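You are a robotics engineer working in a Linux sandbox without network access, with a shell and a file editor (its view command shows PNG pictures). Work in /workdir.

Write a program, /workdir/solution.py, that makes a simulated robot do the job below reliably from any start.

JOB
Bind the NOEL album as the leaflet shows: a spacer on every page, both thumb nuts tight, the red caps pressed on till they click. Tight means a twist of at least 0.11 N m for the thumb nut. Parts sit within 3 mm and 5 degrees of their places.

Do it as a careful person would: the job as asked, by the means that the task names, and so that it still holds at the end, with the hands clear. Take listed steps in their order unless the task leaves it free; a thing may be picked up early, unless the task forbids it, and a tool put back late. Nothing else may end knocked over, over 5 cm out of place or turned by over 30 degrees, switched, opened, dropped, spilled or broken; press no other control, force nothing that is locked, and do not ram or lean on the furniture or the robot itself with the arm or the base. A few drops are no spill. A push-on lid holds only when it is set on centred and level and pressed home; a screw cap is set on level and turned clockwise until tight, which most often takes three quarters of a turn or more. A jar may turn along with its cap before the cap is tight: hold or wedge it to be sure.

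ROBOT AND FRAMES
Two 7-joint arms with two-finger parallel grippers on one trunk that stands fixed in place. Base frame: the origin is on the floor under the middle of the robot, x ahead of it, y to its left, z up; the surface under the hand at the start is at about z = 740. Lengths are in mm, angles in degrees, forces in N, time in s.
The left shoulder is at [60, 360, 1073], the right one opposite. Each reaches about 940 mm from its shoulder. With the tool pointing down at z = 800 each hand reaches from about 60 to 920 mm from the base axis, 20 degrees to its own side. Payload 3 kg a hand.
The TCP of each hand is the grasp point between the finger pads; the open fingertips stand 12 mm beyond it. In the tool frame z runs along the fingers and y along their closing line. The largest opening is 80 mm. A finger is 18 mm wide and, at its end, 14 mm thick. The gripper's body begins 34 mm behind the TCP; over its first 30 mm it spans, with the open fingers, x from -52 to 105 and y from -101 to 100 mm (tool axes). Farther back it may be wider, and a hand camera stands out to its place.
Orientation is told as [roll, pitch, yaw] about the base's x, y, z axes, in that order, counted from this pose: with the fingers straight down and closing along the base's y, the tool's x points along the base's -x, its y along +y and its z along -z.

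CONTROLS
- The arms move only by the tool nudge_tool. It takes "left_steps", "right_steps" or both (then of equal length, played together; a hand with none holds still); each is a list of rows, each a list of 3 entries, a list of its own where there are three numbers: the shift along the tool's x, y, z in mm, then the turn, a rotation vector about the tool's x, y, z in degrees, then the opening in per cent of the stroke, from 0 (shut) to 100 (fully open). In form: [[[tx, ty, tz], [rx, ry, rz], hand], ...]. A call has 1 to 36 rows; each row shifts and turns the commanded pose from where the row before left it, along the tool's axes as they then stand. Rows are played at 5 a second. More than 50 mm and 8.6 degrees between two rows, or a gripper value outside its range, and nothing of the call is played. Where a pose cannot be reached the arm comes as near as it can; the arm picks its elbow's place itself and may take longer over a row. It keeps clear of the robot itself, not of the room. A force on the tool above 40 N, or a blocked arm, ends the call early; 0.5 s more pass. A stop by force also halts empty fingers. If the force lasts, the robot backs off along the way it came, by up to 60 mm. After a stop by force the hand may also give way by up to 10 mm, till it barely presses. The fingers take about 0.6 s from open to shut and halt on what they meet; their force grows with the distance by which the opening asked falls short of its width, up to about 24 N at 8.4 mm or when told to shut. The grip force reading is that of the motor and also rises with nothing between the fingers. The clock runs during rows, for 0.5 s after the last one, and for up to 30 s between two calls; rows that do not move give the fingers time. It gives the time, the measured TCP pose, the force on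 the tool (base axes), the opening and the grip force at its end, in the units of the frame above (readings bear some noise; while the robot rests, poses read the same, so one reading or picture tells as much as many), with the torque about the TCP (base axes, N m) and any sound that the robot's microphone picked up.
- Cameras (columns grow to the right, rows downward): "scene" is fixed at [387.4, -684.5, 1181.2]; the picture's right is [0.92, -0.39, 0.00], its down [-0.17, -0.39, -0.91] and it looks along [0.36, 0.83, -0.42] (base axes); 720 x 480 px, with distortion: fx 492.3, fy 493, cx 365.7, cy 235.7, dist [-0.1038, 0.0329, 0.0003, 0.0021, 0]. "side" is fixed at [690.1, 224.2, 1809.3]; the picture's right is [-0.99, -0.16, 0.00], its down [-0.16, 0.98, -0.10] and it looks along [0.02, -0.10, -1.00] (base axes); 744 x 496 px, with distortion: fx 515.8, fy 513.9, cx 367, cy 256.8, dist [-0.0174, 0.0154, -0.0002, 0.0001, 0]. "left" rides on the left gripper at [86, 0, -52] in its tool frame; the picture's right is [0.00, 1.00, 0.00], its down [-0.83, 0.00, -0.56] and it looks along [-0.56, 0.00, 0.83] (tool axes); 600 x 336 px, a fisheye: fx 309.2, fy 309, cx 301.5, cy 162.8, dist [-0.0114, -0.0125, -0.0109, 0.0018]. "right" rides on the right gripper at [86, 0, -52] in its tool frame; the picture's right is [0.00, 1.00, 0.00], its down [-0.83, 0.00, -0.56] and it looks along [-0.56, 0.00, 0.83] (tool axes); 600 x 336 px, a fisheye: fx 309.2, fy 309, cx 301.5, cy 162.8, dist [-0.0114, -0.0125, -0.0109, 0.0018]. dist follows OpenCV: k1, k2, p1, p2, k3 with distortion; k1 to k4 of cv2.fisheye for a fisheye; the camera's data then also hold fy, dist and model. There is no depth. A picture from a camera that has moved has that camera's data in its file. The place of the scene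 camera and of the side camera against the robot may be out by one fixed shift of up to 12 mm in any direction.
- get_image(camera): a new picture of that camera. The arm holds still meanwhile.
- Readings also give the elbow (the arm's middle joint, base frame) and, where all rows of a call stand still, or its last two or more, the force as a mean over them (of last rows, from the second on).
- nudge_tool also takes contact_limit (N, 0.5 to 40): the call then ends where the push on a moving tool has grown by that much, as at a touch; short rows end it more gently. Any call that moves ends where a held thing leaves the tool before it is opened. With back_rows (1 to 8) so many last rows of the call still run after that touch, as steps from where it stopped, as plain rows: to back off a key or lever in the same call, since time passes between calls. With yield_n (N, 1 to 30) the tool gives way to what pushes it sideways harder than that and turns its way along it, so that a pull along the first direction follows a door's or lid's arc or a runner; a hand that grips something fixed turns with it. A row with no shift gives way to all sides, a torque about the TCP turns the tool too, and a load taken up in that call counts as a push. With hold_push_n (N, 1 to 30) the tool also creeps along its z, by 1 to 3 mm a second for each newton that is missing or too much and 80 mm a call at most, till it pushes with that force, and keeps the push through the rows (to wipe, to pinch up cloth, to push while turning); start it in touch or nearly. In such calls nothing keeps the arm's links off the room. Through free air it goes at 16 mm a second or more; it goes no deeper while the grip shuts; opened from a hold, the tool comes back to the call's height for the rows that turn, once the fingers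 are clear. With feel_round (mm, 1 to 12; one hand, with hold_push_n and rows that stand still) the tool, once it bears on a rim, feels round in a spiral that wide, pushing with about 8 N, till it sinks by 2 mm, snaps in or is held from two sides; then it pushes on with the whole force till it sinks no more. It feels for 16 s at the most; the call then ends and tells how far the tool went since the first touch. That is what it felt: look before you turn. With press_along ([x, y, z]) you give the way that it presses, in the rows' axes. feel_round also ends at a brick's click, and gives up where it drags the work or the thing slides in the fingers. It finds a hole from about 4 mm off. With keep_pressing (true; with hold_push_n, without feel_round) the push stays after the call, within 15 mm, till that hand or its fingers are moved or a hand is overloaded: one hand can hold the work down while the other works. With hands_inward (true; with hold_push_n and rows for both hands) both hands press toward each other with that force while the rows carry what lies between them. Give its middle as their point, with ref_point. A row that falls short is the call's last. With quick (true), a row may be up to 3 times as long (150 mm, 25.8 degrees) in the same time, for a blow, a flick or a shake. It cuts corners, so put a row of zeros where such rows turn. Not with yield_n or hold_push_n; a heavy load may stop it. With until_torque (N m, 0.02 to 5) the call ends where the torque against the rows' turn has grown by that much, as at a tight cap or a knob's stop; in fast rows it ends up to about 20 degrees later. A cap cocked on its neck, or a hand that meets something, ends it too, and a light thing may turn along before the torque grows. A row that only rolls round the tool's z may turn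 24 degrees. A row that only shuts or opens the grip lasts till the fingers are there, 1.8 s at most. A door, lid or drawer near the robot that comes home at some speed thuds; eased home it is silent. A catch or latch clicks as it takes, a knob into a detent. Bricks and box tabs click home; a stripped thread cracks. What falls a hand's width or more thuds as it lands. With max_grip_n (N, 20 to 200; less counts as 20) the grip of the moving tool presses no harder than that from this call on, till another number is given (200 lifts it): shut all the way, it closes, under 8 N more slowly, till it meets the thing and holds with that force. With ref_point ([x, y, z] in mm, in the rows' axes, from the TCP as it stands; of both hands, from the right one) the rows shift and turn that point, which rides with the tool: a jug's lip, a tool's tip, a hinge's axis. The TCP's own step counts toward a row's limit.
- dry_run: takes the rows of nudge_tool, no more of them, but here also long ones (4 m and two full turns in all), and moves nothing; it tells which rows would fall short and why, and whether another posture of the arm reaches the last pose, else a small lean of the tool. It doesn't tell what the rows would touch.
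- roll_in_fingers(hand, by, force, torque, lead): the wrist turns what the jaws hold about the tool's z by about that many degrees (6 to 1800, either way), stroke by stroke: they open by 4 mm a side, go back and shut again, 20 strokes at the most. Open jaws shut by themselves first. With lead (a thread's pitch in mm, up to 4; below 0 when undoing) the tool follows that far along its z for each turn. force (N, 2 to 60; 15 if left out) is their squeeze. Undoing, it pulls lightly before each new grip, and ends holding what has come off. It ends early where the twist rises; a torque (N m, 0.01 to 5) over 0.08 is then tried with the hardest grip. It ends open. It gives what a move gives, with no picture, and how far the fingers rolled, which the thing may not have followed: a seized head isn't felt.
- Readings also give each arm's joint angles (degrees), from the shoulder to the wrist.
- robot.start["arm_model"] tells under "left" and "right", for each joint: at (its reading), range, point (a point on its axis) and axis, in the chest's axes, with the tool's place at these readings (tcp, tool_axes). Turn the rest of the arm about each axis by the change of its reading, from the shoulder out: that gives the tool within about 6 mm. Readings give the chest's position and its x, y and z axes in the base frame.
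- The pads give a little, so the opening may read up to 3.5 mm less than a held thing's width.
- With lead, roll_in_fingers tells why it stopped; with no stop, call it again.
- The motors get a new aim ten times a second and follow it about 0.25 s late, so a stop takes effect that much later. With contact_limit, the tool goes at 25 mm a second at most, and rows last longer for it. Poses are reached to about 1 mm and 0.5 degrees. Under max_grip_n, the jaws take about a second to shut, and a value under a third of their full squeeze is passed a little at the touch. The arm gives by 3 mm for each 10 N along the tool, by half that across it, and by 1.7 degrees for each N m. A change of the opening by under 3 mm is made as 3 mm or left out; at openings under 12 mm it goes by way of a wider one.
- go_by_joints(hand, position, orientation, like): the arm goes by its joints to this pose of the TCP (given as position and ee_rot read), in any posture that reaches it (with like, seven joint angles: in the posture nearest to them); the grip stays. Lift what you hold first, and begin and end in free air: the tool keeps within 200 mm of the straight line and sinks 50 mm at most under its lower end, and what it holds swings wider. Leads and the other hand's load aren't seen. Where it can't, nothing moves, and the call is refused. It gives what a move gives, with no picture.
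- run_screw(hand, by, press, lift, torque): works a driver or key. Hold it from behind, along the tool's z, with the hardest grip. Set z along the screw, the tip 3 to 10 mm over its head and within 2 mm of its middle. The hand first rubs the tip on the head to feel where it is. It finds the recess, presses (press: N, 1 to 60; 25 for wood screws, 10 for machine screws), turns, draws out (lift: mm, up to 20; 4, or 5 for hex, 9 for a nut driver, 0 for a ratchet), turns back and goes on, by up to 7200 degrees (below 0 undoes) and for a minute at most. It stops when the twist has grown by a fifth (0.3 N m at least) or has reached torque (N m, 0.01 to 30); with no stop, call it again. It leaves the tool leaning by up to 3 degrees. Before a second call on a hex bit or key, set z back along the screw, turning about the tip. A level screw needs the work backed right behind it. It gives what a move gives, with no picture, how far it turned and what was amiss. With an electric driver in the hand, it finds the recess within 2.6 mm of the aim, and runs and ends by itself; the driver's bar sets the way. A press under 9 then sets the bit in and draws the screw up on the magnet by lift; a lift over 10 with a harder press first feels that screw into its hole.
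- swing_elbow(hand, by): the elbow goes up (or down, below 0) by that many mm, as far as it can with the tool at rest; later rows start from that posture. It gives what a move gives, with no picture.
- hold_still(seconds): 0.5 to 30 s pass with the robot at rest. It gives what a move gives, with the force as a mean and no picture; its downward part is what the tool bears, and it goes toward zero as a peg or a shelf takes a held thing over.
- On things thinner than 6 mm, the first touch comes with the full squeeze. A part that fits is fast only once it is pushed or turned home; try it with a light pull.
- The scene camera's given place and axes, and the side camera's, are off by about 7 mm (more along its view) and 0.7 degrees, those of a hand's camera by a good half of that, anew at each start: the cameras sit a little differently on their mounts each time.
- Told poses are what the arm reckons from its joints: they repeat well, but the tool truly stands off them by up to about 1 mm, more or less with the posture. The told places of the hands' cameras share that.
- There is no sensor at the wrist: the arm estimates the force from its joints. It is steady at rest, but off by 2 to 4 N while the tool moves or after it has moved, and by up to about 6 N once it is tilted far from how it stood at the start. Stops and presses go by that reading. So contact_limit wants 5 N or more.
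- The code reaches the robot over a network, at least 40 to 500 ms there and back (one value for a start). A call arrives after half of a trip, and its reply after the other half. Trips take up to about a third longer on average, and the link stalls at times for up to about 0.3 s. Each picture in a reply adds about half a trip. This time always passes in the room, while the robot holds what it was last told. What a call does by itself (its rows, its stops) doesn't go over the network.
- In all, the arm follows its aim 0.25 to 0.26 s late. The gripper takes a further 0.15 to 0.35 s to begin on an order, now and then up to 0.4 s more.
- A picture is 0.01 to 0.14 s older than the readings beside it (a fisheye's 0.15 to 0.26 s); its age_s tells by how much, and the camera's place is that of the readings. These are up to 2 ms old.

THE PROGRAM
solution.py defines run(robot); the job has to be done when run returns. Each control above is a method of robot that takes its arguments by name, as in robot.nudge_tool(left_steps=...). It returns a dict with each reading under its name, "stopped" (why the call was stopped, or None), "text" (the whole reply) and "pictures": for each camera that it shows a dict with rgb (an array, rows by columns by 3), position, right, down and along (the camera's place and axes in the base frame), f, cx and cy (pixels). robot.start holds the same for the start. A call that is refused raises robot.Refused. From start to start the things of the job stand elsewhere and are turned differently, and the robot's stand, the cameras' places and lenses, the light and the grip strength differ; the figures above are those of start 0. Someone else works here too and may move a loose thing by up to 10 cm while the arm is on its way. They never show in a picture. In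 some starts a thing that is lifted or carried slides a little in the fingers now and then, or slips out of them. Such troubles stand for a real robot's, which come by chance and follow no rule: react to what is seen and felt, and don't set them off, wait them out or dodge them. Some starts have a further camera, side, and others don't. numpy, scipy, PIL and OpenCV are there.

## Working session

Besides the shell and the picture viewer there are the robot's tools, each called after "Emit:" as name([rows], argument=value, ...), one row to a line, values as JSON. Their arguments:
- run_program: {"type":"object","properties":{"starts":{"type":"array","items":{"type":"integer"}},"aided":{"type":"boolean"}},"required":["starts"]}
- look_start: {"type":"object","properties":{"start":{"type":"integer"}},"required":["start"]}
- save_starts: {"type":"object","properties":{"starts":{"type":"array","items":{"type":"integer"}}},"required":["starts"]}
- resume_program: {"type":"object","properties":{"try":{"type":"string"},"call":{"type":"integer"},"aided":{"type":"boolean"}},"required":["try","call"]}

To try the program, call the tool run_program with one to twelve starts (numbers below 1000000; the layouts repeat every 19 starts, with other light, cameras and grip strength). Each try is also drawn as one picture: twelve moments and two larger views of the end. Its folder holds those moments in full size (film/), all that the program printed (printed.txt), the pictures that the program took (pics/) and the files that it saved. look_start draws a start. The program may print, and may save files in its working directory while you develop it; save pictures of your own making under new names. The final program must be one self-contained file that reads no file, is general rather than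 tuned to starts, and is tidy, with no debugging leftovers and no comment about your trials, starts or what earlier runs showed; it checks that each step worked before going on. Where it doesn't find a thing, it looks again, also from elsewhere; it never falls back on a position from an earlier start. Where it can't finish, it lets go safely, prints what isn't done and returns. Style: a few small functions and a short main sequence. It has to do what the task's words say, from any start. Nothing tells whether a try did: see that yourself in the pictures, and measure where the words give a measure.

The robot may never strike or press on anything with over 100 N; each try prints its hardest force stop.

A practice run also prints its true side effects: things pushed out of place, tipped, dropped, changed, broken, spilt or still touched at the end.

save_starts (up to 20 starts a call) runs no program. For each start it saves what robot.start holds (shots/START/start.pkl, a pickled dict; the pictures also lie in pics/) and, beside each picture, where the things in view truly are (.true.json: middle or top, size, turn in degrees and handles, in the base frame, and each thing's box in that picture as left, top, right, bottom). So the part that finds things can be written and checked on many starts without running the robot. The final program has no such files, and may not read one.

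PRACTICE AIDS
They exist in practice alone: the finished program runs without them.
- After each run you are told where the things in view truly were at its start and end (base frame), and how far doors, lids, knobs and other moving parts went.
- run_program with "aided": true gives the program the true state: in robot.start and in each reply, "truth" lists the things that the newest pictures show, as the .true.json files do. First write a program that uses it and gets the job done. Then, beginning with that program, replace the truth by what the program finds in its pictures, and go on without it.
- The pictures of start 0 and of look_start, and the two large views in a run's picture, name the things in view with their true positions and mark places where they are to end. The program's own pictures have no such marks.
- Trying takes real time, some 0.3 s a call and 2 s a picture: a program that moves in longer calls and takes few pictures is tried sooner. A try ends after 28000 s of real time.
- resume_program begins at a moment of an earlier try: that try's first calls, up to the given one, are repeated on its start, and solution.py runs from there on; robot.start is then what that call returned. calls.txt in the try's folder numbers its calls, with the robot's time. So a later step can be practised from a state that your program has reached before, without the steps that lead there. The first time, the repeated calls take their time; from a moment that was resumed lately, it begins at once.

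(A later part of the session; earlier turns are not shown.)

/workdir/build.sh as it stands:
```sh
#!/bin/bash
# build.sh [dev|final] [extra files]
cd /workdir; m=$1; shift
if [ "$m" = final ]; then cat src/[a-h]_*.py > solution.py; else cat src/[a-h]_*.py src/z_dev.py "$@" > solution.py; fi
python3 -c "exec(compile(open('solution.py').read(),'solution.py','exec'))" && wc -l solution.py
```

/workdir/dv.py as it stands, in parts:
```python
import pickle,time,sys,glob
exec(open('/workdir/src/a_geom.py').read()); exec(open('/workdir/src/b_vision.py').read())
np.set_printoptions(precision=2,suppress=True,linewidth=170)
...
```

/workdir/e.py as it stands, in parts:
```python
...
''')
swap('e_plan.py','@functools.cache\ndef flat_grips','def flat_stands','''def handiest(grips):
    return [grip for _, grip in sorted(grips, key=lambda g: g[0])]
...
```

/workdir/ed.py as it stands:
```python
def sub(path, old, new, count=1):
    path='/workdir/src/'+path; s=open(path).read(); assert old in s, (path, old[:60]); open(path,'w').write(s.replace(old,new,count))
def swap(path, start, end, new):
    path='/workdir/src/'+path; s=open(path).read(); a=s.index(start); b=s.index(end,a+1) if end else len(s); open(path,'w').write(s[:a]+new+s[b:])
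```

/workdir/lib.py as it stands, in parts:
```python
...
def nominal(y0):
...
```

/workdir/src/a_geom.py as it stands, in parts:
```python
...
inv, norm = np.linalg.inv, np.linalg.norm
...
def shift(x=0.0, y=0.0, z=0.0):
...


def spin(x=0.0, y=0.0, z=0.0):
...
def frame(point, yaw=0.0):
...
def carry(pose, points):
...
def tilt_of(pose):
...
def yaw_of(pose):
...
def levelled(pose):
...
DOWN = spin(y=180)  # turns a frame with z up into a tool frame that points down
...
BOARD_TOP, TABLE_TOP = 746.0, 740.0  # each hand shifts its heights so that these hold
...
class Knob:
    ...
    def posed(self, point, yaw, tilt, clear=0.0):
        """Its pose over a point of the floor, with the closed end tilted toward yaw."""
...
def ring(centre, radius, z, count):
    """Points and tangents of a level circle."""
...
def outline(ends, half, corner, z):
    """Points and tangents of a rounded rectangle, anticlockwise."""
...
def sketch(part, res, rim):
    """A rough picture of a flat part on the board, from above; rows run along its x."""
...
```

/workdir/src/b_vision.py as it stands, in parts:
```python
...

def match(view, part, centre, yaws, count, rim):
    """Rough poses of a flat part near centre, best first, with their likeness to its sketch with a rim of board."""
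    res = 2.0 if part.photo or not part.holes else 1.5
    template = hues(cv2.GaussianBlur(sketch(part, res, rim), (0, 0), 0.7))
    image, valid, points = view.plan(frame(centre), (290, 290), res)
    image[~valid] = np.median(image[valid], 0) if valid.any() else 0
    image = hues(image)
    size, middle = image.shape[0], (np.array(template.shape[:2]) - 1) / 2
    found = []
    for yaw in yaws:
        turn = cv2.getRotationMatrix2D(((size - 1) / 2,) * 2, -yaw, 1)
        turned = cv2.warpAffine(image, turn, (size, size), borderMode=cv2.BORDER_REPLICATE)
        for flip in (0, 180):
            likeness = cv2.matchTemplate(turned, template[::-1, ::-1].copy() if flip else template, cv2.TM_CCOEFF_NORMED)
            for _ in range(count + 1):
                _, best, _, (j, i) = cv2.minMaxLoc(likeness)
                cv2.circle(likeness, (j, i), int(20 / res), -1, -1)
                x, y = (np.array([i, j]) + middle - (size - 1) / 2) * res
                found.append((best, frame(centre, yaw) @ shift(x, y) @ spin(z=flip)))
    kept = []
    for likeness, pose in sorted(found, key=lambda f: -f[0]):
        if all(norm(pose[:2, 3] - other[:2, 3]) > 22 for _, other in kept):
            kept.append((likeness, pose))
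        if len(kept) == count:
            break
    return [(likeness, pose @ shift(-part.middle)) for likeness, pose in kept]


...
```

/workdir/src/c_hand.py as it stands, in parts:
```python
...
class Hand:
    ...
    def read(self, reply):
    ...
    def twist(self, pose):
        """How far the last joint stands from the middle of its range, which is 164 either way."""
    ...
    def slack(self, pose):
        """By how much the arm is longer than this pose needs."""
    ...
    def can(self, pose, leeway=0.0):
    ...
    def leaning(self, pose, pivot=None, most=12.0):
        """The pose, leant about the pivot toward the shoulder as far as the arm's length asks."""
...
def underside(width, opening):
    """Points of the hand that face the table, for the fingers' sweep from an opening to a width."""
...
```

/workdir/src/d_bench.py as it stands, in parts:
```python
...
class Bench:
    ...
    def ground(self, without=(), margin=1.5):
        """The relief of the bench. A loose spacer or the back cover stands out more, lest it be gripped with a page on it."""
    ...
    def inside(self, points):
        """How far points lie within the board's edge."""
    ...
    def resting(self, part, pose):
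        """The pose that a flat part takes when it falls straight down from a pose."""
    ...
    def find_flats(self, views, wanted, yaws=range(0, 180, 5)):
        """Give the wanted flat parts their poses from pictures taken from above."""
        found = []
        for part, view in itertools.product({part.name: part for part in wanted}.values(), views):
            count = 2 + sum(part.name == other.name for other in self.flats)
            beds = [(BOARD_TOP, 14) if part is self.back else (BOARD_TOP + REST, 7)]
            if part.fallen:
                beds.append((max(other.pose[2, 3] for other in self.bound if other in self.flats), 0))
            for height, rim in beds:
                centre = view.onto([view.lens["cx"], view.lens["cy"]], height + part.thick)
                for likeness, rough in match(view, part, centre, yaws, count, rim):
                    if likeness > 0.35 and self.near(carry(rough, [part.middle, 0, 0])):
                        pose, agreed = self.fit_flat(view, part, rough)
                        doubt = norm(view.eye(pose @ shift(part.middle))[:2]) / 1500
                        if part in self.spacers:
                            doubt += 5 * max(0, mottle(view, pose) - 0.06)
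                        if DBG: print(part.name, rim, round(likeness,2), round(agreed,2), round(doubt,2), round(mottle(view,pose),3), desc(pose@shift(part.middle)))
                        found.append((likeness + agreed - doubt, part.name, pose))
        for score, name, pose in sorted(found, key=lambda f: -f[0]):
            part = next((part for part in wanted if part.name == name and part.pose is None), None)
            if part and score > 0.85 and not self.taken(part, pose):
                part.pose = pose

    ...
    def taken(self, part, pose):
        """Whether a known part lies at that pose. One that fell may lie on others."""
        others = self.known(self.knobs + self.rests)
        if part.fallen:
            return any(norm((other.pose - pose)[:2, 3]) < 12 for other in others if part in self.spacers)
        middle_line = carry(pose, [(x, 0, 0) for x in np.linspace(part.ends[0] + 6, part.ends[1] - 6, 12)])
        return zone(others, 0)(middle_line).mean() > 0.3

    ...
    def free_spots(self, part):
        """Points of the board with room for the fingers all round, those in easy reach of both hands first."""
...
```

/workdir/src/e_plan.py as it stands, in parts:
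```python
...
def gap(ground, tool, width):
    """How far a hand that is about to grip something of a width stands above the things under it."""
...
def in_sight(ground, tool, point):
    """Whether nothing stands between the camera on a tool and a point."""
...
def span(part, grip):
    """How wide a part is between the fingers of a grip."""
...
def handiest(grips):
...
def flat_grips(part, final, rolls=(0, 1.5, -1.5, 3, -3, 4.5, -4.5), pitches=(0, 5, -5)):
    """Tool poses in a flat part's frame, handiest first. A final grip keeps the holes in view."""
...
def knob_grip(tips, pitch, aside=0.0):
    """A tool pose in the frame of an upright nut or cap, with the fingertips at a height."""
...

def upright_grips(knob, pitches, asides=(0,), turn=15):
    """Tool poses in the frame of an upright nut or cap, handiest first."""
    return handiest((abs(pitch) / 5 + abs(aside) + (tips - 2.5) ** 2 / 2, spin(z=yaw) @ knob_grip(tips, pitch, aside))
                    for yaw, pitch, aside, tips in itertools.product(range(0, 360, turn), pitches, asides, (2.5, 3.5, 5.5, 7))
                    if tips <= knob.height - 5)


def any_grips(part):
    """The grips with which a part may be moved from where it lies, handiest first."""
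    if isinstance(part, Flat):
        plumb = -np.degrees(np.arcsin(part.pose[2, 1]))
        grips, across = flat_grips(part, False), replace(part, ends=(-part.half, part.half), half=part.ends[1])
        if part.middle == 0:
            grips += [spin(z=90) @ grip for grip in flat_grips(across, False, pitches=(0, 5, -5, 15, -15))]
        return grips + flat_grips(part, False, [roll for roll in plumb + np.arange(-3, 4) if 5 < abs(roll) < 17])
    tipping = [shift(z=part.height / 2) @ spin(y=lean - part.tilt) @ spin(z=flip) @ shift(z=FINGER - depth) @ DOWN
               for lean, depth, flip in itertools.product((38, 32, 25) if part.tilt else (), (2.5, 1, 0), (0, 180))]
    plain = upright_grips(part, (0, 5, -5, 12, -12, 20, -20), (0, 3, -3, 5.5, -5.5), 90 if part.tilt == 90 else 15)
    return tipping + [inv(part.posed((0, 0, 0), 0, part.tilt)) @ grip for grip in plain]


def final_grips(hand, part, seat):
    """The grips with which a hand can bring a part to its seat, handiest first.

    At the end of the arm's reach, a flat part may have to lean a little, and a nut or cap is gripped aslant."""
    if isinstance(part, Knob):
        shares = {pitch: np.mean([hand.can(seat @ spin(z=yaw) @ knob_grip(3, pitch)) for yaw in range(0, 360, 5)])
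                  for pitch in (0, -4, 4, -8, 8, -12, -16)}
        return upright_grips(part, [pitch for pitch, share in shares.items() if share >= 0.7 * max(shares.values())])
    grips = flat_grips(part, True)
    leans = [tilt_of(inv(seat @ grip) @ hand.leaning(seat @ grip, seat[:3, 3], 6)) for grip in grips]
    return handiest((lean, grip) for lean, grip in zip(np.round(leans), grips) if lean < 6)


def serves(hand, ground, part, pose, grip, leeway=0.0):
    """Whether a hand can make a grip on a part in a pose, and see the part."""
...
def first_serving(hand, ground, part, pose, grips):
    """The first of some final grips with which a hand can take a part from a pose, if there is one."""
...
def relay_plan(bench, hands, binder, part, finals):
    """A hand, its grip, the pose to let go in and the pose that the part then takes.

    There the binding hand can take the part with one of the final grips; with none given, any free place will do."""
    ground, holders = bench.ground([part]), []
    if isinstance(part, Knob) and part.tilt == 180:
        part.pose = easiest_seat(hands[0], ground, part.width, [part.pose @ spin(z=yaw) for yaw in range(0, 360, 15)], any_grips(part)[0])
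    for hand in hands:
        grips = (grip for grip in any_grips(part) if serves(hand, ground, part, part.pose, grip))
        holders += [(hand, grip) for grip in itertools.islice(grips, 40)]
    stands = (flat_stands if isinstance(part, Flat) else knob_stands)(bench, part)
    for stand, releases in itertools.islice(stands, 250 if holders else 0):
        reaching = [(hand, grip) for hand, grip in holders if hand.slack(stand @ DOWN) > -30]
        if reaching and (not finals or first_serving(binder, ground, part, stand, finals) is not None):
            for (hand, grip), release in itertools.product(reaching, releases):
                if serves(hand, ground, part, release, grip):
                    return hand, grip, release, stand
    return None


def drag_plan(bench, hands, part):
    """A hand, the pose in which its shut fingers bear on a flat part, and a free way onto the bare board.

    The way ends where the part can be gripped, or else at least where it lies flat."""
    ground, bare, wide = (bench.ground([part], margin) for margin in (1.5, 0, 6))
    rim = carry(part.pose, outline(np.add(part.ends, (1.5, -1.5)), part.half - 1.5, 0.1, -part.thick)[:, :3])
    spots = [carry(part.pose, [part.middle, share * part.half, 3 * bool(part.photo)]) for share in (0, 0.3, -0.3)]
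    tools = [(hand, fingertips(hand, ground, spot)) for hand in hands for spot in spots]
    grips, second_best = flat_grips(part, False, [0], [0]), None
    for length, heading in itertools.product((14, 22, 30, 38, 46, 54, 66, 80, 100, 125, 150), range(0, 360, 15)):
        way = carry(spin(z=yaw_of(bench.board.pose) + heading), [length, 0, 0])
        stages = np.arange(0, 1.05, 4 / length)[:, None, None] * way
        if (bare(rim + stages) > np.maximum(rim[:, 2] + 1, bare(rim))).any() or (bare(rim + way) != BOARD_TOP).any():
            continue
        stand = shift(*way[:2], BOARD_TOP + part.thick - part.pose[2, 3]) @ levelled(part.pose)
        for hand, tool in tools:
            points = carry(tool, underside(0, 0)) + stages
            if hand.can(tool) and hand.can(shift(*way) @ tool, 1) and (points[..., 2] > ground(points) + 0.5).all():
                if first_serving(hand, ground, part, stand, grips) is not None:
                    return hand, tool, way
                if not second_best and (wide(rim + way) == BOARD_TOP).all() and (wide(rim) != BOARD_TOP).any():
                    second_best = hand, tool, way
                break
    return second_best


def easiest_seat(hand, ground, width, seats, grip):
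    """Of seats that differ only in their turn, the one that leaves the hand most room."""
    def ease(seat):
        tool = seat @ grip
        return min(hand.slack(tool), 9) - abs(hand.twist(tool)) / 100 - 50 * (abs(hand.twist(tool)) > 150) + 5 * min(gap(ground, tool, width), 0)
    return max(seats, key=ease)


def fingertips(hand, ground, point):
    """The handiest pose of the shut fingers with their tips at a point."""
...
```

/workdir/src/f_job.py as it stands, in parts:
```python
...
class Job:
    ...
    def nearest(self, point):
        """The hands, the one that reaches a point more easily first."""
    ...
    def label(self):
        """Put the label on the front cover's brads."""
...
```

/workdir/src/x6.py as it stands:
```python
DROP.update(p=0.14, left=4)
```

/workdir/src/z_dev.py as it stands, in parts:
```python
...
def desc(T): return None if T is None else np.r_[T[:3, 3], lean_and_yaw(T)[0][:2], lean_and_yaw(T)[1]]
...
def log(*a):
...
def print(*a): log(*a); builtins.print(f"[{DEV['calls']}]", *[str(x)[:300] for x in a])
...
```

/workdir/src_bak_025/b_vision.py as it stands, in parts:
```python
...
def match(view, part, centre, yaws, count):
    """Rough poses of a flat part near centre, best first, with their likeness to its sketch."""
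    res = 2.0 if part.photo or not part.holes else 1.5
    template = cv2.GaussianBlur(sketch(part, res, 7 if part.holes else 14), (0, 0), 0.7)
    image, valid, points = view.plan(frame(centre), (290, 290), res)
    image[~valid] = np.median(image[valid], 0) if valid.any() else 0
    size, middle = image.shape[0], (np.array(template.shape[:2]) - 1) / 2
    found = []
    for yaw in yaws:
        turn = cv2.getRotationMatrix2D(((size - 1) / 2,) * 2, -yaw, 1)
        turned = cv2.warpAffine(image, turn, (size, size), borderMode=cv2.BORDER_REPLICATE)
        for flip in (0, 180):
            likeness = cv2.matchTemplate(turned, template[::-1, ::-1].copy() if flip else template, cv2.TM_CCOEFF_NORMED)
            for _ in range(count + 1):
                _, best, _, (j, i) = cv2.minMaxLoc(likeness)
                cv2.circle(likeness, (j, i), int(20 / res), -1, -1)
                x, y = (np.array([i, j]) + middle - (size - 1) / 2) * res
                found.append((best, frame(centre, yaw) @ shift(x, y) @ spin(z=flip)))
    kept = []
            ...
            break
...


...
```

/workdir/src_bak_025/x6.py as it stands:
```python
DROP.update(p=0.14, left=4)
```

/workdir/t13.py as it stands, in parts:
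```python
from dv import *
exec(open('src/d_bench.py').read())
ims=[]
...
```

View /workdir/v/a.png

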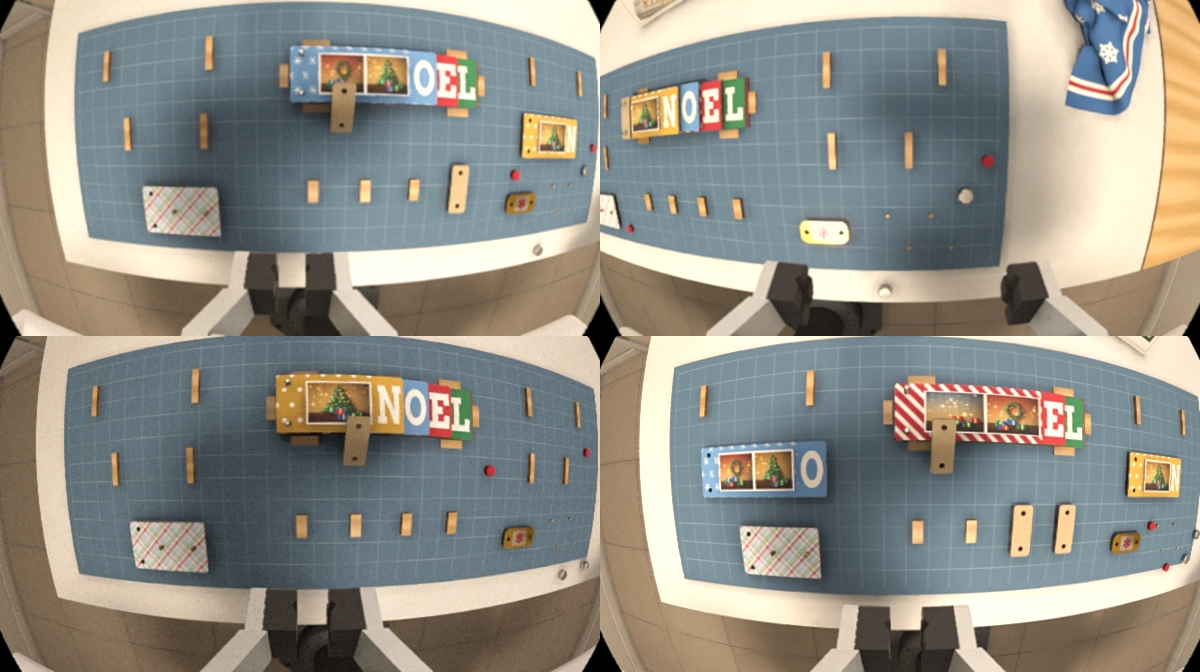

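```bash
cd /workdir && cp src_bak_025/b_vision.py src/b_vision.py && python3 - <<'E'
from ed import *
old=open('/workdir/src_bak_025/d_bench.py').read()
a=old.index('        for part, view in itertools.product({part.name'); b=old.index('        for score, name, pose in sorted')
swap('d_bench.py','''        for part, view in itertools.product({part.name''','''        for score, name, pose in sorted''',old[a:b])
sub('b_vision.py','def match(','''def features(image, part):
    """What a flat part is told by. One that fell may lie in shadow or on the album, so hues count more."""
    if not part.fallen:
        return image
    logs = np.log(image + 10)
    own = np.exp(-(norm(np.diff(logs - np.log(np.add(part.colour, 10))), axis=2) / 0.1) ** 2)
    return np.dstack([logs - 0.8 * logs.mean(2, keepdims=True), own * (part.name == "spacer")]).astype(np.float32)


def match(''')
sub('b_vision.py','template = cv2.GaussianBlur(sketch(part, res, 7 if part.holes else 14), (0, 0), 0.7)','template = features(cv2.GaussianBlur(sketch(part, res, 7 if part.holes else 14), (0, 0), 0.7), part)')
sub('b_vision.py','''    size, middle = image.shape[0]''','''    image = features(image, part)
    size, middle = image.shape[0]''')
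E
time OMP_NUM_THREADS=1 python3 t34.py; python3 t35.py | cut -c1-330
```

```text
49 48
022_start43 108 spacer NONE
022_start43 [([810.0, 88.0, 753.0], 0), ([810.0, 88.0, 760.0], 0), ([774.0, 44.0, 763.0], 30), ([680.0, -105.0, 755.0], 0)]
real	1m47.890s
user	3m30.528s
sys	0m1.267s
Traceback (most recent call last):
  File "/workdir/t35.py", line 8, in <module>
    for l,p in match(v,part,centre,range(0,180,5),14,7):
               ~~~~~^^^^^^^^^^^^^^^^^^^^^^^^^^^^^^^^^^^
TypeError: match() takes 5 positional arguments but 6 were given
```

```bash
cd /workdir && python3 - <<'E'
from ed import *
sub('d_bench.py','for other in others if part in self.spacers)','for other in others if part in self.spacers and other not in self.bound)')
E
cat > t36.py <<'E'
exec(open('/workdir/t1.py').read())
import multiprocessing as mp, collections
cv2.setNumThreads(1)
def setup(y0,k):
    job,b=nominal(y0); order=[*itertools.chain(*zip(b.pages,b.spacers)),b.cover]
    for p in order[:k]:
        job.level+=p.thick; p.pose=b.back.pose@shift(z=job.level); b.bound.append(p)
    return job,b,order
def solve(job,b,part,seat):
    fin=final_grips(job.binder,part,seat); out=[]
    for _ in range(4):
        if isinstance(part,Flat) and part.middle==0 and part.pose[:3,0]@seat[:3,0]<0: part.pose=part.pose@spin(z=180)
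        if first_serving(job.binder,b.ground([part]),part,part.pose,fin) is not None: return out+['ok']
        p=relay_plan(b,job.nearest(part.centre),job.binder,part,fin)
        if p is None and isinstance(part,Knob): p=relay_plan(b,job.nearest(part.centre),job.binder,part,[])
        if p: out.append('relay'); part.pose=p[3]; continue
        p=isinstance(part,Flat) and drag_plan(b,job.nearest(part.centre),part)
        if not p: return out+['NONE']
        out.append('drag'); part.pose=shift(*p[2][:2],BOARD_TOP+part.thick-part.pose[2,3])@levelled(part.pose)
    return out+['LOOP']
def one(seed):
    rng=np.random.default_rng(seed); y0=rng.choice([135,35,35,35,-15]); k=rng.integers(0,10)
    job,b,order=setup(y0,k)
    if k==9:
        part=b.label; seat=b.cover.pose@shift(53,0,2); hover=seat@shift(30)
        for n,y in zip(b.nuts,(-21,21)): n.pose=b.cover.pose@shift(0,y); b.bound.append(n)
    else: part=order[k]; seat=b.back.pose@shift(z=job.level+part.thick); hover=seat@shift(24)
    start=part.pose
    if start[1,3]<y0-100 and rng.random()<0.7: start=frame((680,y0-30,760),-90)@shift(-part.middle)
    s=rng.random(); pose=shift(*(hover-start)[:3,3]*s+np.r_[rng.normal(0,4,2),0])@start@shift(part.middle)@spin(z=rng.normal(0,5))@shift(-part.middle)
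    b.back.raised=b.back.raised[:3] if norm((pose-b.back.pose)[:2,3])<1 else b.back.raised
    part.pose=b.resting(part,pose); part.fallen=True; d=desc(part.pose@shift(part.middle))-[0,y0,0,0,0,0]; t=time.time()
    return seed,part.name,k,solve(job,b,part,seat),d.round(),round(time.time()-t)
if __name__=='__main__':
    R=mp.Pool(2).map(one,range(int(sys.argv[1])),1); print(collections.Counter(' '.join(r[3]) for r in R), max(r[5] for r in R))
    for r in R:
        if r[3][-1]!='ok': print(*r)
E
time OMP_NUM_THREADS=1 python3 t36.py 200
```

```text
Counter({'ok': 108, 'relay ok': 78, 'drag relay ok': 8, 'NONE': 4, 'drag ok': 2}) 2
2 page E 2 ['NONE'] [775.  -3. 755.   1. -11. -84.] 2
75 page E 2 ['NONE'] [768. -12. 754.   0.  -9. -90.] 1
168 page E 2 ['NONE'] [783.  -7. 756.  -0. -12. -88.] 1
187 page E 2 ['NONE'] [743. -21. 751.   0.  -3. -89.] 1
real	0m24.876s
user	0m48.214s
sys	0m0.524s
```

```bash
cd /workdir && python3 - <<'E'
from ed import *
swap('e_plan.py','def drag_plan','def easiest_seat','''def drag_plan(bench, hands, part):
    """A hand, the pose in which its shut fingers bear on a flat part, and a free way to slide it.

    The way ends where the part can be gripped, or else at least where it lies on the bare board."""
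    ground, bare, wide = (bench.ground([part], margin) for margin in (1.5, 0, 6))
    rim = carry(part.pose, outline(np.add(part.ends, (1.5, -1.5)), part.half - 1.5, 0.1, -part.thick)[:, :3])
    spots = [carry(part.pose, [part.middle, share * part.half, 3 * bool(part.photo)]) for share in (0, 0.3, -0.3)]
    tools = [(hand, fingertips(hand, ground, spot)) for hand in hands for spot in spots]
    grips, second_best = flat_grips(part, False, [0], [0]), None
    for length, heading in itertools.product((14, 22, 30, 38, 46, 54, 66, 80, 100, 125, 150), range(0, 360, 15)):
        way = carry(spin(z=yaw_of(bench.board.pose) + heading), [length, 0, 0])
        stages = np.arange(0, 1.05, 4 / length)[:, None, None] * way
        if (bare(rim + stages) > np.maximum(rim[:, 2] + 1, bare(rim))).any() or bench.inside(rim + way).min() < 0:
            continue
        for hand, tool in tools:
            points = carry(tool, underside(0, 0)) + stages
            if hand.can(tool) and hand.can(shift(*way) @ tool, 1) and (points[..., 2] > ground(points) + 0.5).all():
                stand = bench.resting(part, shift(*way) @ part.pose)
                if tilt_of(stand) < 5 and first_serving(hand, ground, part, stand, grips) is not None:
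                    return hand, tool, way
                if not second_best and (wide(rim + way) == BOARD_TOP).all() and (wide(rim) != BOARD_TOP).any():
                    second_best = hand, tool, way
                break
    return second_best


''')
E
sed -i "s/part.pose=shift(\*p\[2\]\[:2\],BOARD_TOP+part.thick-part.pose\[2,3\])@levelled(part.pose)/part.pose=b.resting(part,shift(*p[2])@part.pose); out[-1]+=str(p[2][:2].round())*(len(sys.argv)>2)/" t36.py
time OMP_NUM_THREADS=1 python3 t36.py 600; OMP_NUM_THREADS=1 python3 t36.py 200 v
```

```text
Counter({'ok': 332, 'relay ok': 229, 'drag ok': 17, 'drag relay ok': 15, 'NONE': 6, 'drag drag relay ok': 1}) 3
75 page E 2 ['NONE'] [768. -12. 754.   0.  -9. -90.] 2
168 page E 2 ['NONE'] [783.  -7. 756.  -0. -12. -88.] 2
187 page E 2 ['NONE'] [743. -21. 751.   0.  -3. -89.] 2
317 label 9 ['NONE'] [811.  21. 784.  23.   3. -83.] 0
441 page E 2 ['NONE'] [755. -12. 752.  -0.  -5. -91.] 1
585 page E 2 ['NONE'] [ 825. -137.  757.    0.   -0.  -94.] 0
Counter({'ok': 108, 'relay ok': 78, 'NONE': 3, 'drag[-19.  11.] relay ok': 2, 'drag[-27. -27.] relay ok': 1, 'drag[-27. -27.] ok': 1, 'drag[-33.  19.] ok': 1, 'drag[-12.   7.] relay ok': 1, 'drag[-21.   6.] relay ok': 1, 'drag[-10.  10.] relay ok': 1, 'drag[  0. -14.] ok': 1, 'drag[-64. -17.] relay ok': 1, 'drag[-21.  21.] relay ok': 1}) 3
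75 page E 2 ['NONE'] [768. -12. 754.   0.  -9. -90.] 2
168 page E 2 ['NONE'] [783.  -7. 756.  -0. -12. -88.] 2
187 page E 2 ['NONE'] [743. -21. 751.   0.  -3. -89.] 2
real	1m20.093s
user	2m36.164s
sys	0m1.033s
```

```bash
cd /workdir && cat > t37.py <<'E'
exec(open('/workdir/t36.py').read().split("if __name__")[0])
def solve(job,b,part,seat):
    bench=b; hand=job.hands[0]
    ground, bare = bench.ground([part]), bench.ground([part], 0)
    rim = carry(part.pose, outline(np.add(part.ends, (1.5, -1.5)), part.half - 1.5, 0.1, -part.thick)[:, :3]); grips=flat_grips(part, False, [0], [0])
    tool=fingertips(hand,ground,carry(part.pose,[part.middle,0,3]))
    for length,heading in [(14,90),(22,90),(30,90),(46,180),(66,180),(100,180),(66,0),(100,0)]:
        way = carry(spin(z=yaw_of(bench.board.pose) + heading), [length, 0, 0]); stages = np.arange(0, 1.05, 4 / length)[:, None, None] * way
        bad=(bare(rim + stages) > np.maximum(rim[:, 2] + 1, bare(rim))); points = carry(tool, underside(0, 0)) + stages
        stand = bench.resting(part, shift(*way) @ part.pose)
        print(way.round(),bad.sum(),(rim+stages)[bad][:1],(points[..., 2] - ground(points)).min().round(1),desc(stand@shift(part.middle)).round(),max(gap(ground,stand@g,60) for g in grips).round(1))
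for s in (75,168,187): print(one(s))
E
python3 t37.py
```

```text
[14.  0.  0.] 4 [[788.91 119.51 752.72]] 2.6 [781.  23. 755.   0. -13. -90.] -2.7
[22.  0.  0.] 22 [[788.91 119.51 752.72]] 2.6 [790.  23. 757.   0.  -0. -90.] 4.7
[30.  0.  0.] 70 [[788.91 119.51 752.72]] 2.6 [798.  23. 757.  -0.   0. -90.] 4.7
[-0. 46.  0.] 24 [[784.92 127.52 753.36]] 5.6 [767.  68. 771.  10.  -9. -90.] 28.1
[-0. 66.  0.] 24 [[784.92 127.52 753.36]] 5.6 [766.  89. 772.   5. -27. -90.] 9.6
[ -0. 100.   0.] 44 [[784.92 127.52 753.36]] -7.7 [766. 123. 775.   7. -27. -90.] 14.5
[  0. -66.   0.] 0 [] 5.6 [767. -43. 754.   0.  -9. -90.] -1.6
[   0. -100.    0.] 125 [[ 740.16 -160.47  746.14]] 5.6 [768. -77. 758.  -1.  -0. -90.] 11.5
(75, 'page E', np.int64(2), None, array([768., -12., 754.,   0.,  -9., -90.]), 0)
[14.  0.  0.] 20 [[770.01 -34.54 747.62]] 4.9 [797.  28. 757.   0.  -1. -88.] 2.3
[22.  0.  0.] 86 [[770.01 -34.54 747.62]] 4.9 [805.  28. 757.   0.  -0. -88.] 4.9
[30.  0.  0.] 269 [[770.01 -34.54 747.62]] 4.9 [813.  28. 757.   0.   0. -88.] 5.1
[-0. 46.  0.] 24 [[784.65 128.43 753.35]] 5.0 [782.  73. 774.  11. -15. -88.] 26.7
[-0. 66.  0.] 24 [[784.65 128.43 753.35]] 5.0 [782.  93. 776.  12. -14. -88.] 31.7
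[ -0. 100.   0.] 54 [[784.65 128.43 753.35]] -25.3 [782. 127. 783.  13. -26. -88.] 28.7
[  0. -66.   0.] 0 [] 5.0 [782. -38. 756.   1. -13. -88.] -3.0
[   0. -100.    0.] 64 [[ 759.26 -158.64  747.89]] 5.0 [783. -72. 758.  -1.  -0. -88.] 11.4
(168, 'page E', np.int64(2), None, array([783.,  -7., 756.,  -0., -12., -88.]), 0)
[14.  0.  0.] 147 [[781.37 -76.86 749.19]] 7.6 [757.  14. 752.  -0.  -5. -89.] -0.5
[22.  0.  0.] 343 [[781.37 -76.86 749.19]] 2.6 [765.  14. 753.   0.  -9. -89.] -1.5
[30.  0.  0.] 553 [[781.37 -76.86 749.19]] -0.4 [773.  14. 754.   0. -10. -89.] -2.0
[-0. 46.  0.] 0 [] 7.6 [743.  60. 751.   0.  -3. -89.] -2.3
[-0. 66.  0.] 0 [] 7.6 [743.  80. 751.   0.  -3. -89.] 0.6
[ -0. 100.   0.] 0 [] 7.6 [743. 114. 751.   0.  -3. -89.] 0.6
[  0. -66.   0.] 0 [] 7.6 [743. -52. 751.   0.  -3. -89.] 0.6
[   0. -100.    0.] 258 [[ 719.7  -158.95  746.2 ]] 7.6 [743. -86. 755.  -3.  -0. -89.] 10.1
(187, 'page E', np.int64(2), None, array([743., -21., 751.,   0.,  -3., -89.]), 0)
```

```bash
cd /workdir && python3 - <<'E'
from ed import *
sub('e_plan.py','''    rim = carry(part.pose, outline(np.add(part.ends, (1.5, -1.5)), part.half - 1.5, 0.1, -part.thick)[:, :3])
''','''    edges = outline(np.add(part.ends, (1.5, -1.5)), part.half - 1.5, 0.1, -part.thick)
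    rim, outward = carry(part.pose, edges[:, :3]), np.cross(edges[:, 3:], [0, 0, 1]) @ part.pose[:3, :3].T
''')
sub('e_plan.py','''        stages = np.arange(0, 1.05, 4 / length)[:, None, None] * way
        if (bare(rim + stages) > np.maximum(rim[:, 2] + 1, bare(rim))).any() or''','''        stages, front = np.arange(0, 1.05, 4 / length)[:, None, None] * way, rim[outward @ way > 0.2 * length]
        if (bare(front + stages) > np.maximum(front[:, 2] + 1, bare(front))).any() or''')
sub('e_plan.py','flat_grips(part, False, [0], [0]), None','flat_grips(part, False, (0, 3, -3), [0]), None')
E
time OMP_NUM_THREADS=1 python3 t36.py 600
cat > t38.py <<'E'
exec(open('/workdir/t36.py').read().split("if __name__")[0])
def one(seed):
    rng=np.random.default_rng(seed); y0=rng.choice([135,35,35,35,-15]); job,b,order=setup(y0,9)
    part=b.nuts[1] if rng.random()<0.6 else b.caps[0]
    b.nuts[0].pose=b.cover.pose@shift(0,-21); b.bound.append(b.nuts[0]); seat=b.cover.pose@shift(0,21)
    if part in b.caps:
        b.nuts[1].pose=seat; b.label.pose=b.cover.pose@shift(53,0,2); b.bound+=[b.nuts[1],b.label]; seat=b.cover.pose@shift(32,0,2)
    g=b.ground([part],0)
    while True:
        p=np.array([rng.uniform(745,875),y0+rng.uniform(-150,165),0]) if seed%2 else np.array([rng.uniform(570,890),y0+rng.uniform(-440,440),0])
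        h=g(ring(p,part.radius+0.5,0,24)); 
        if np.ptp(h)<0.1 and g(p)==h[0]: break
    p[2]=h[0]; tilt=rng.choice([0,90,180]); part.pose=part.posed(p,rng.uniform(0,360),tilt); t=time.time(); d=(p-[0,y0,0]).round(); yaw=round(yaw_of(part.pose@spin(y=-tilt)))
    return seed,part.name,(y0,tilt,yaw),solve(job,b,part,seat),d,round(time.time()-t)
if __name__=='__main__':
    R=mp.Pool(2).map(one,range(int(sys.argv[1])),1); print(collections.Counter(' '.join(r[3]) for r in R), max(r[5] for r in R))
    for r in R:
        if r[3][-1]!='ok': print(*r)
E
time OMP_NUM_THREADS=1 python3 t38.py 300
```

```text
Counter({'ok': 332, 'relay ok': 229, 'drag ok': 21, 'drag relay ok': 14, 'NONE': 3, 'drag drag relay ok': 1}) 5
317 label 9 ['NONE'] [811.  21. 784.  23.   3. -83.] 0
441 page E 2 ['NONE'] [755. -12. 752.  -0.  -5. -91.] 2
585 page E 2 ['NONE'] [ 825. -137.  757.    0.   -0.  -94.] 0
Counter({'relay relay ok': 98, 'relay ok': 73, 'NONE': 55, 'ok': 43, 'relay relay relay ok': 29, 'relay relay relay relay LOOP': 2}) 15
5 cap (np.int64(35), np.int64(180), 19) ['NONE'] [812. -60. 758.] 1
6 thumb nut (np.int64(35), np.int64(90), -5) ['NONE'] [ 688. -110.  746.] 15
7 cap (np.int64(-15), np.int64(90), 2) ['NONE'] [784. 125. 746.] 0
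16 thumb nut (np.int64(35), np.int64(90), 16) ['NONE'] [850. 312. 746.] 8
22 thumb nut (np.int64(35), np.int64(90), 19) ['NONE'] [843. 297. 746.] 8
39 thumb nut (np.int64(-15), np.int64(90), -151) ['NONE'] [763. -53. 746.] 0
45 thumb nut (np.int64(-15), np.int64(90), -73) ['NONE'] [811.  95. 777.] 0
47 cap (np.int64(135), np.int64(180), 72) ['NONE'] [871. -49. 746.] 1
49 thumb nut (np.int64(135), np.int64(90), -124) ['NONE'] [796.  46. 777.] 0
61 cap (np.int64(35), np.int64(90), 156) ['NONE'] [832.  73. 777.] 0
63 cap (np.int64(35), np.int64(90), 72) ['NONE'] [771.   9. 746.] 0
77 thumb nut (np.int64(135), np.int64(180), 135) ['NONE'] [ 849. -121.  746.] 2
79 thumb nut (np.int64(135), np.int64(180), 31) ['NONE'] [ 865. -139.  746.] 2
81 thumb nut (np.int64(135), np.int64(90), 160) ['NONE'] [864.  42. 746.] 0
83 thumb nut (np.int64(35), np.int64(0), 134) ['NONE'] [860. -22. 746.] 1
87 cap (np.int64(35), np.int64(90), 154) ['NONE'] [767.   1. 746.] 0
91 cap (np.int64(35), np.int64(0), -59) ['NONE'] [852. -58. 746.] 1
95 cap (np.int64(35), np.int64(90), 58) ['NONE'] [798.   0. 770.] 0
100 thumb nut (np.int64(35), np.int64(180), -9) ['relay', 'relay', 'relay', 'relay', 'LOOP'] [ 662. -402.  746.] 8
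105 cap (np.int64(35), np.int64(90), 143) ['NONE'] [758.  10. 746.] 0
109 cap (np.int64(35), np.int64(90), 55) ['NONE'] [823. -89. 751.] 0
121 thumb nut (np.int64(35), np.int64(90), -146) ['NONE'] [852.  33. 746.] 0
123 thumb nut (np.int64(135), np.int64(180), -65) ['NONE'] [865. -63. 746.] 2
125 thumb nut (np.int64(35), np.int64(180), 36) ['relay', 'relay', 'relay', 'relay', 'LOOP'] [796. -93. 751.] 11
130 thumb nut (np.int64(35), np.int64(90), 3) ['NONE'] [811. -38. 764.] 0
131 cap (np.int64(35), np.int64(90), 29) ['NONE'] [ 814. -103.  751.] 0
139 thumb nut (np.int64(35), np.int64(90), -18) ['NONE'] [ 763. -127.  746.] 10
145 thumb nut (np.int64(35), np.int64(90), 98) ['NONE'] [859.  65. 746.] 0
151 thumb nut (np.int64(35), np.int64(90), 2) ['NONE'] [806.   1. 770.] 4
161 cap (np.int64(-15), np.int64(90), -75) ['NONE'] [821. -95. 751.] 0
169 cap (np.int64(-15), np.int64(90), -173) ['NONE'] [863. -51. 746.] 0
171 cap (np.int64(35), np.int64(0), -64) ['NONE'] [816. -64. 758.] 1
174 cap (np.int64(35), np.int64(180), 41) ['NONE'] [865. -77. 746.] 1
177 thumb nut (np.int64(35), np.int64(90), 54) ['NONE'] [848. 136. 746.] 0
181 thumb nut (np.int64(35), np.int64(180), -84) ['NONE'] [860.  21. 746.] 2
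183 cap (np.int64(-15), np.int64(180), -82) ['NONE'] [ 835. -125.  746.] 1
186 cap (np.int64(135), np.int64(90), -140) ['NONE'] [849. 195. 746.] 0
187 thumb nut (np.int64(35), np.int64(0), -114) ['NONE'] [856.  32. 746.] 1
188 cap (np.int64(35), np.int64(0), -114) ['NONE'] [802. -59. 758.] 1
190 thumb nut (np.int64(35), np.int64(90), -148) ['NONE'] [887. 135. 746.] 0
197 cap (np.int64(-15), np.int64(180), 116) ['NONE'] [849.  30. 746.] 1
204 cap (np.int64(35), np.int64(90), 4) ['NONE'] [ 768. -242.  746.] 8
206 thumb nut (np.int64(35), np.int64(180), -39) ['NONE'] [ 889. -157.  746.] 2
211 thumb nut (np.int64(135), np.int64(90), -25) ['NONE'] [787. 163. 746.] 8
213 cap (np.int64(135), np.int64(90), 143) ['NONE'] [798. -25. 764.] 0
221 thumb nut (np.int64(35), np.int64(90), 115) ['NONE'] [862.  61. 746.] 0
225 thumb nut (np.int64(-15), np.int64(90), -124) ['NONE'] [875. -78. 746.] 0
227 thumb nut (np.int64(35), np.int64(90), -53) ['NONE'] [768. -33. 746.] 0
230 thumb nut (np.int64(35), np.int64(0), 144) ['NONE'] [862. 434. 740.] 1
232 cap (np.int64(35), np.int64(90), 132) ['NONE'] [ 746. -203.  746.] 0
237 thumb nut (np.int64(35), np.int64(90), 17) ['NONE'] [ 852. -124.  746.] 1
238 cap (np.int64(35), np.int64(90), -55) ['NONE'] [875.  81. 746.] 0
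251 cap (np.int64(135), np.int64(90), 70) ['NONE'] [823. -71. 758.] 0
256 cap (np.int64(35), np.int64(180), 53) ['NONE'] [888. -30. 746.] 1
281 cap (np.int64(35), np.int64(90), 65) ['NONE'] [ 856. -133.  746.] 0
289 thumb nut (np.int64(35), np.int64(180), 52) ['NONE'] [861.   1. 746.] 2
291 thumb nut (np.int64(135), np.int64(0), -163) ['NONE'] [ 842. -136.  746.] 1
real	1m27.409s
user	2m50.958s
sys	0m1.294s

real	4m44.789s
user	9m19.078s
sys	0m1.850s
```

```bash
cd /workdir && cat > t39.py <<'E'
exec(open('/workdir/t38.py').read().split("if __name__=='__main__':\n    R=mp")[0])
def solve(job,b,part,seat):
    g=b.ground([part]); G=any_grips(part)
    for h in job.hands:
        ok=[i for i,x in enumerate(G) if serves(h,g,part,part.pose,x)]; print(h.name,len(G),len(ok),ok[:8])
    for k in range(3):
        p=relay_plan(b,job.nearest(part.centre),job.binder,part,[]); print(p and (p[0].name,desc(part.pose@p[1]@DOWN),desc(p[2]),desc(p[3])))
        if not p: break
        part.pose=p[3]
    print(len(b.free_spots(part)),b.free_spots(part)[:2])
for s in map(int,sys.argv[1:]): print(one(s)); print()
E
python3 t39.py 6 204 100
```

```text
left 578 72 [21, 25, 32, 33, 40, 41, 48, 49]
right 578 82 [19, 23, 28, 29, 36, 37, 44, 45]
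None
304 [array([630.,   5., 746.]), array([630., -10., 746.])]
(6, 'thumb nut', (np.int64(35), np.int64(90), -5), None, array([ 688., -110.,  746.]), 8)

left 298 0 []
right 298 100 [19, 21, 23, 25, 28, 29, 32, 33]
None
317 [array([630.,   5., 746.]), array([630., -10., 746.])]
(204, 'cap', (np.int64(35), np.int64(90), 4), None, array([ 768., -242.,  746.]), 4)

left 3378 0 []
right 3378 2375 [10, 11, 14, 15, 16, 17, 18, 19]
('right', array([ 666.48, -362.29,  762.18,  -24.7 ,   20.35,   50.52]), array([ 630.  , -235.  ,  758.  ,   -0.02,    0.01, -129.48]), array([ 630.  , -235.  ,  758.  ,   -0.02,    0.01, -129.48]))
('left', array([ 628.55, -232.97,  760.24,   -9.77,   -6.97,  125.52]), array([ 630.  ,  110.  ,  758.  ,   -0.02,    0.01, -114.48]), array([ 630.  ,  110.  ,  758.  ,   -0.02,    0.01, -129.48]))
('right', array([632.23, 104.04, 762.18,  29.97,  11.21, -69.48]), array([628.14,   9.96, 759.14, 110.52,  41.35, -69.48]), array([627.9 ,  10.62, 754.5 ,  84.29,  31.54, -69.48]))
304 [array([630.,   5., 746.]), array([630., -10., 746.])]
(100, 'thumb nut', (np.int64(35), np.int64(180), -9), None, array([ 662., -402.,  746.]), 6)
```

```bash
cd /workdir && python3 - <<'E'
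from ed import *
sub('e_plan.py',"if hand.slack(stand @ DOWN) > -30]","if hand.slack(shift(*stand[:3, 3]) @ DOWN) > -30]")
sub('e_plan.py','''def any_grips(part):
    """The grips with which a part may be moved from where it lies, handiest first."""''','''def any_grips(hand, part):
    """The grips with which a hand may move a part from where it lies, handiest first."""''')
sub('e_plan.py','''    return tipping + [inv(part.posed((0, 0, 0), 0, part.tilt)) @ grip for grip in plain]''',
'''    plain = [inv(part.posed((0, 0, 0), 0, part.tilt)) @ grip for grip in plain]
    above = shift(*part.centre) @ DOWN
    lean = inv(part.pose) @ hand.leaning(above, most=25) @ inv(above) @ part.pose
    return tipping + plain + [lean @ grip for grip in plain if tilt_of(lean) > 0]''')
sub('e_plan.py','any_grips(part)[0]','any_grips(hands[0], part)[0]')
sub('e_plan.py','in any_grips(part) if','in any_grips(hand, part) if')
E
sed -i 's/G=any_grips(part)/G=0/; s/        ok=\[i for/        G=any_grips(h,part); ok=[i for/' t39.py
time OMP_NUM_THREADS=1 python3 t38.py 300 | sed 's/np.int64//g'
```

```text
Counter({'relay relay ok': 127, 'relay ok': 77, 'ok': 43, 'NONE': 34, 'relay relay relay ok': 19}) 16
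5 cap ((35), (180), 19) ['NONE'] [812. -60. 758.] 1
7 cap ((-15), (90), 2) ['NONE'] [784. 125. 746.] 0
49 thumb nut ((135), (90), -124) ['NONE'] [796.  46. 777.] 0
61 cap ((35), (90), 156) ['NONE'] [832.  73. 777.] 0
63 cap ((35), (90), 72) ['NONE'] [771.   9. 746.] 0
81 thumb nut ((135), (90), 160) ['NONE'] [864.  42. 746.] 0
83 thumb nut ((35), (0), 134) ['NONE'] [860. -22. 746.] 2
87 cap ((35), (90), 154) ['NONE'] [767.   1. 746.] 0
91 cap ((35), (0), -59) ['NONE'] [852. -58. 746.] 1
95 cap ((35), (90), 58) ['NONE'] [798.   0. 770.] 0
105 cap ((35), (90), 143) ['NONE'] [758.  10. 746.] 0
109 cap ((35), (90), 55) ['NONE'] [823. -89. 751.] 0
121 thumb nut ((35), (90), -146) ['NONE'] [852.  33. 746.] 0
145 thumb nut ((35), (90), 98) ['NONE'] [859.  65. 746.] 0
169 cap ((-15), (90), -173) ['NONE'] [863. -51. 746.] 0
171 cap ((35), (0), -64) ['NONE'] [816. -64. 758.] 1
174 cap ((35), (180), 41) ['NONE'] [865. -77. 746.] 1
181 thumb nut ((35), (180), -84) ['NONE'] [860.  21. 746.] 2
183 cap ((-15), (180), -82) ['NONE'] [ 835. -125.  746.] 1
186 cap ((135), (90), -140) ['NONE'] [849. 195. 746.] 0
187 thumb nut ((35), (0), -114) ['NONE'] [856.  32. 746.] 2
188 cap ((35), (0), -114) ['NONE'] [802. -59. 758.] 1
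190 thumb nut ((35), (90), -148) ['NONE'] [887. 135. 746.] 0
197 cap ((-15), (180), 116) ['NONE'] [849.  30. 746.] 1
213 cap ((135), (90), 143) ['NONE'] [798. -25. 764.] 0
221 thumb nut ((35), (90), 115) ['NONE'] [862.  61. 746.] 0
225 thumb nut ((-15), (90), -124) ['NONE'] [875. -78. 746.] 0
227 thumb nut ((35), (90), -53) ['NONE'] [768. -33. 746.] 0
232 cap ((35), (90), 132) ['NONE'] [ 746. -203.  746.] 0
238 cap ((35), (90), -55) ['NONE'] [875.  81. 746.] 0
251 cap ((135), (90), 70) ['NONE'] [823. -71. 758.] 0
256 cap ((35), (180), 53) ['NONE'] [888. -30. 746.] 1
281 cap ((35), (90), 65) ['NONE'] [ 856. -133.  746.] 0
289 thumb nut ((35), (180), 52) ['NONE'] [861.   1. 746.] 2
real	5m29.890s
user	10m46.429s
sys	0m2.284s
```

```bash
cd /workdir && cat > t39.py <<'E'
exec(open('/workdir/t38.py').read().split("if __name__=='__main__':\n    R=mp")[0])
def solve(job,b,part,seat):
    g=b.ground([part])
    for h in job.hands:
        G=any_grips(h,part); M=np.array([(h.slack(t:=part.pose@x),abs(h.twist(t)),gap(g,t,span(part,x)),in_sight(g,t,carry(t,[0,0,7]))) for x in G])
        can=(M[:,0]>=6)&(M[:,1]<=156)
        print(h.name,len(G),'slack',M[:,0].max().round(),'can',can.sum(),'gap',M[can,2].max(initial=-99).round(1),'gap+sight',M[can&(M[:,3]>0),2].max(initial=-99).round(1),'anygap',M[:,2].max().round(1), 'plumb slack',h.slack(shift(*part.centre)@DOWN).round())
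for s in map(int,sys.argv[1:]): print(*one(s))
E
python3 t39.py 171 61 95 49 63 105 227 232 | sed 's/np.int64//g'
```

```text
left 3360 slack 49.0 can 954 gap -1.4 gap+sight -1.4 anygap 3.5 plumb slack -50.0
right 3360 slack 63.0 can 1106 gap 0.5 gap+sight 0.5 anygap 3.5 plumb slack -25.0
171 cap ((35), (0), -64) None [816. -64. 758.] 1
left 578 slack 87.0 can 232 gap -0.2 gap+sight -0.2 anygap 1.5 plumb slack -10.0
right 578 slack 1.0 can 0 gap -99.0 gap+sight -99.0 anygap 1.5 plumb slack -100.0
61 cap ((35), (90), 156) None [832.  73. 777.] 0
left 578 slack 70.0 can 212 gap -2.9 gap+sight -2.9 anygap -1.5 plumb slack -5.0
right 578 slack 52.0 can 128 gap -1.2 gap+sight -1.2 anygap -0.7 plumb slack -35.0
95 cap ((35), (90), 58) None [798.   0. 770.] 0
left 1138 slack 110.0 can 994 gap 0.4 gap+sight 0.4 anygap 0.4 plumb slack 45.0
right 1138 slack -4.0 can 0 gap -99.0 gap+sight -99.0 anygap 2.4 plumb slack -110.0
49 thumb nut ((135), (90), -124) None [796.  46. 777.] 0
left 298 slack 86.0 can 246 gap -21.0 gap+sight -21.0 anygap -21.0 plumb slack 20.0
right 578 slack 49.0 can 170 gap -21.0 gap+sight -21.0 anygap -20.3 plumb slack -19.0
63 cap ((35), (90), 72) None [771.   9. 746.] 0
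left 298 slack 121.0 can 258 gap -7.5 gap+sight -7.5 anygap -7.5 plumb slack 32.0
right 578 slack 63.0 can 200 gap -3.8 gap+sight -3.8 anygap -3.8 plumb slack -8.0
105 cap ((35), (90), 143) None [758.  10. 746.] 0
left 1138 slack 66.0 can 440 gap -10.5 gap+sight -10.5 anygap -10.5 plumb slack 6.0
right 1138 slack 71.0 can 564 gap -10.5 gap+sight -10.5 anygap -10.5 plumb slack 4.0
227 thumb nut ((35), (90), -53) None [768. -33. 746.] 0
left 578 slack 32.0 can 136 gap -0.5 gap+sight -0.5 anygap -0.5 plumb slack -67.0
right 298 slack 143.0 can 228 gap -0.5 gap+sight -0.5 anygap -0.5 plumb slack 84.0
232 cap ((35), (90), 132) None [ 746. -203.  746.] 0
```

```bash
cd /workdir && python3 - <<'E'
from ed import *
swap('e_plan.py','def upright_grips','def any_grips','''def upright_grips(highest, pitches, asides=(0,), yaws=range(0, 360, 15)):
    """Tool poses in the frame of an upright nut or cap, with the fingertips up to a height, handiest first."""
    return handiest((abs(pitch) / 5 + abs(aside) + (tips - 2.5) ** 2 / 2, spin(z=yaw) @ knob_grip(tips, pitch, aside))
                    for yaw, pitch, aside, tips in itertools.product(yaws, pitches, asides, (2.5, 3.5, 4.5, 5.5, 7)) if tips <= highest)


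''')
swap('e_plan.py','    plain = upright_grips(part,','    above = shift(*part.centre)','''    pitches, asides = (0, 5, -5, 12, -12, 20, -20), (0, 3, -3, 5.5, -5.5)
    if part.tilt == 90:
        plain = [grip for skew in (0, 18, -18) for grip in upright_grips(part.radius - 1, pitches, asides, range(skew, 360 + skew, 90))]
    else:
        plain = upright_grips(part.height - 4.5, pitches, asides)
    plain = [inv(part.posed((0, 0, 0), 0, part.tilt)) @ grip for grip in plain]
''')
sub('e_plan.py','return upright_grips(part, [pitch','return upright_grips(part.height - 5, [pitch')
E
time OMP_NUM_THREADS=1 python3 t38.py 200 | sed 's/np.int64//g'; ./build.sh dev src/x6.py
```

```text
Counter({'relay relay ok': 104, 'relay ok': 46, 'ok': 30, 'NONE': 10, 'relay relay relay ok': 10}) 17
5 cap ((35), (180), 19) ['NONE'] [812. -60. 758.] 2
83 thumb nut ((35), (0), 134) ['NONE'] [860. -22. 746.] 2
91 cap ((35), (0), -59) ['NONE'] [852. -58. 746.] 1
109 cap ((35), (90), 55) ['NONE'] [823. -89. 751.] 1
121 thumb nut ((35), (90), -146) ['NONE'] [852.  33. 746.] 1
145 thumb nut ((35), (90), 98) ['NONE'] [859.  65. 746.] 1
181 thumb nut ((35), (180), -84) ['NONE'] [860.  21. 746.] 3
183 cap ((-15), (180), -82) ['NONE'] [ 835. -125.  746.] 2
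187 thumb nut ((35), (0), -114) ['NONE'] [856.  32. 746.] 2
197 cap ((-15), (180), 116) ['NONE'] [849.  30. 746.] 2
1922 solution.py
real	5m26.457s
user	10m45.084s
sys	0m0.992s
```

```bash
cd /workdir && ./build.sh dev
```

```text
1921 solution.py
```

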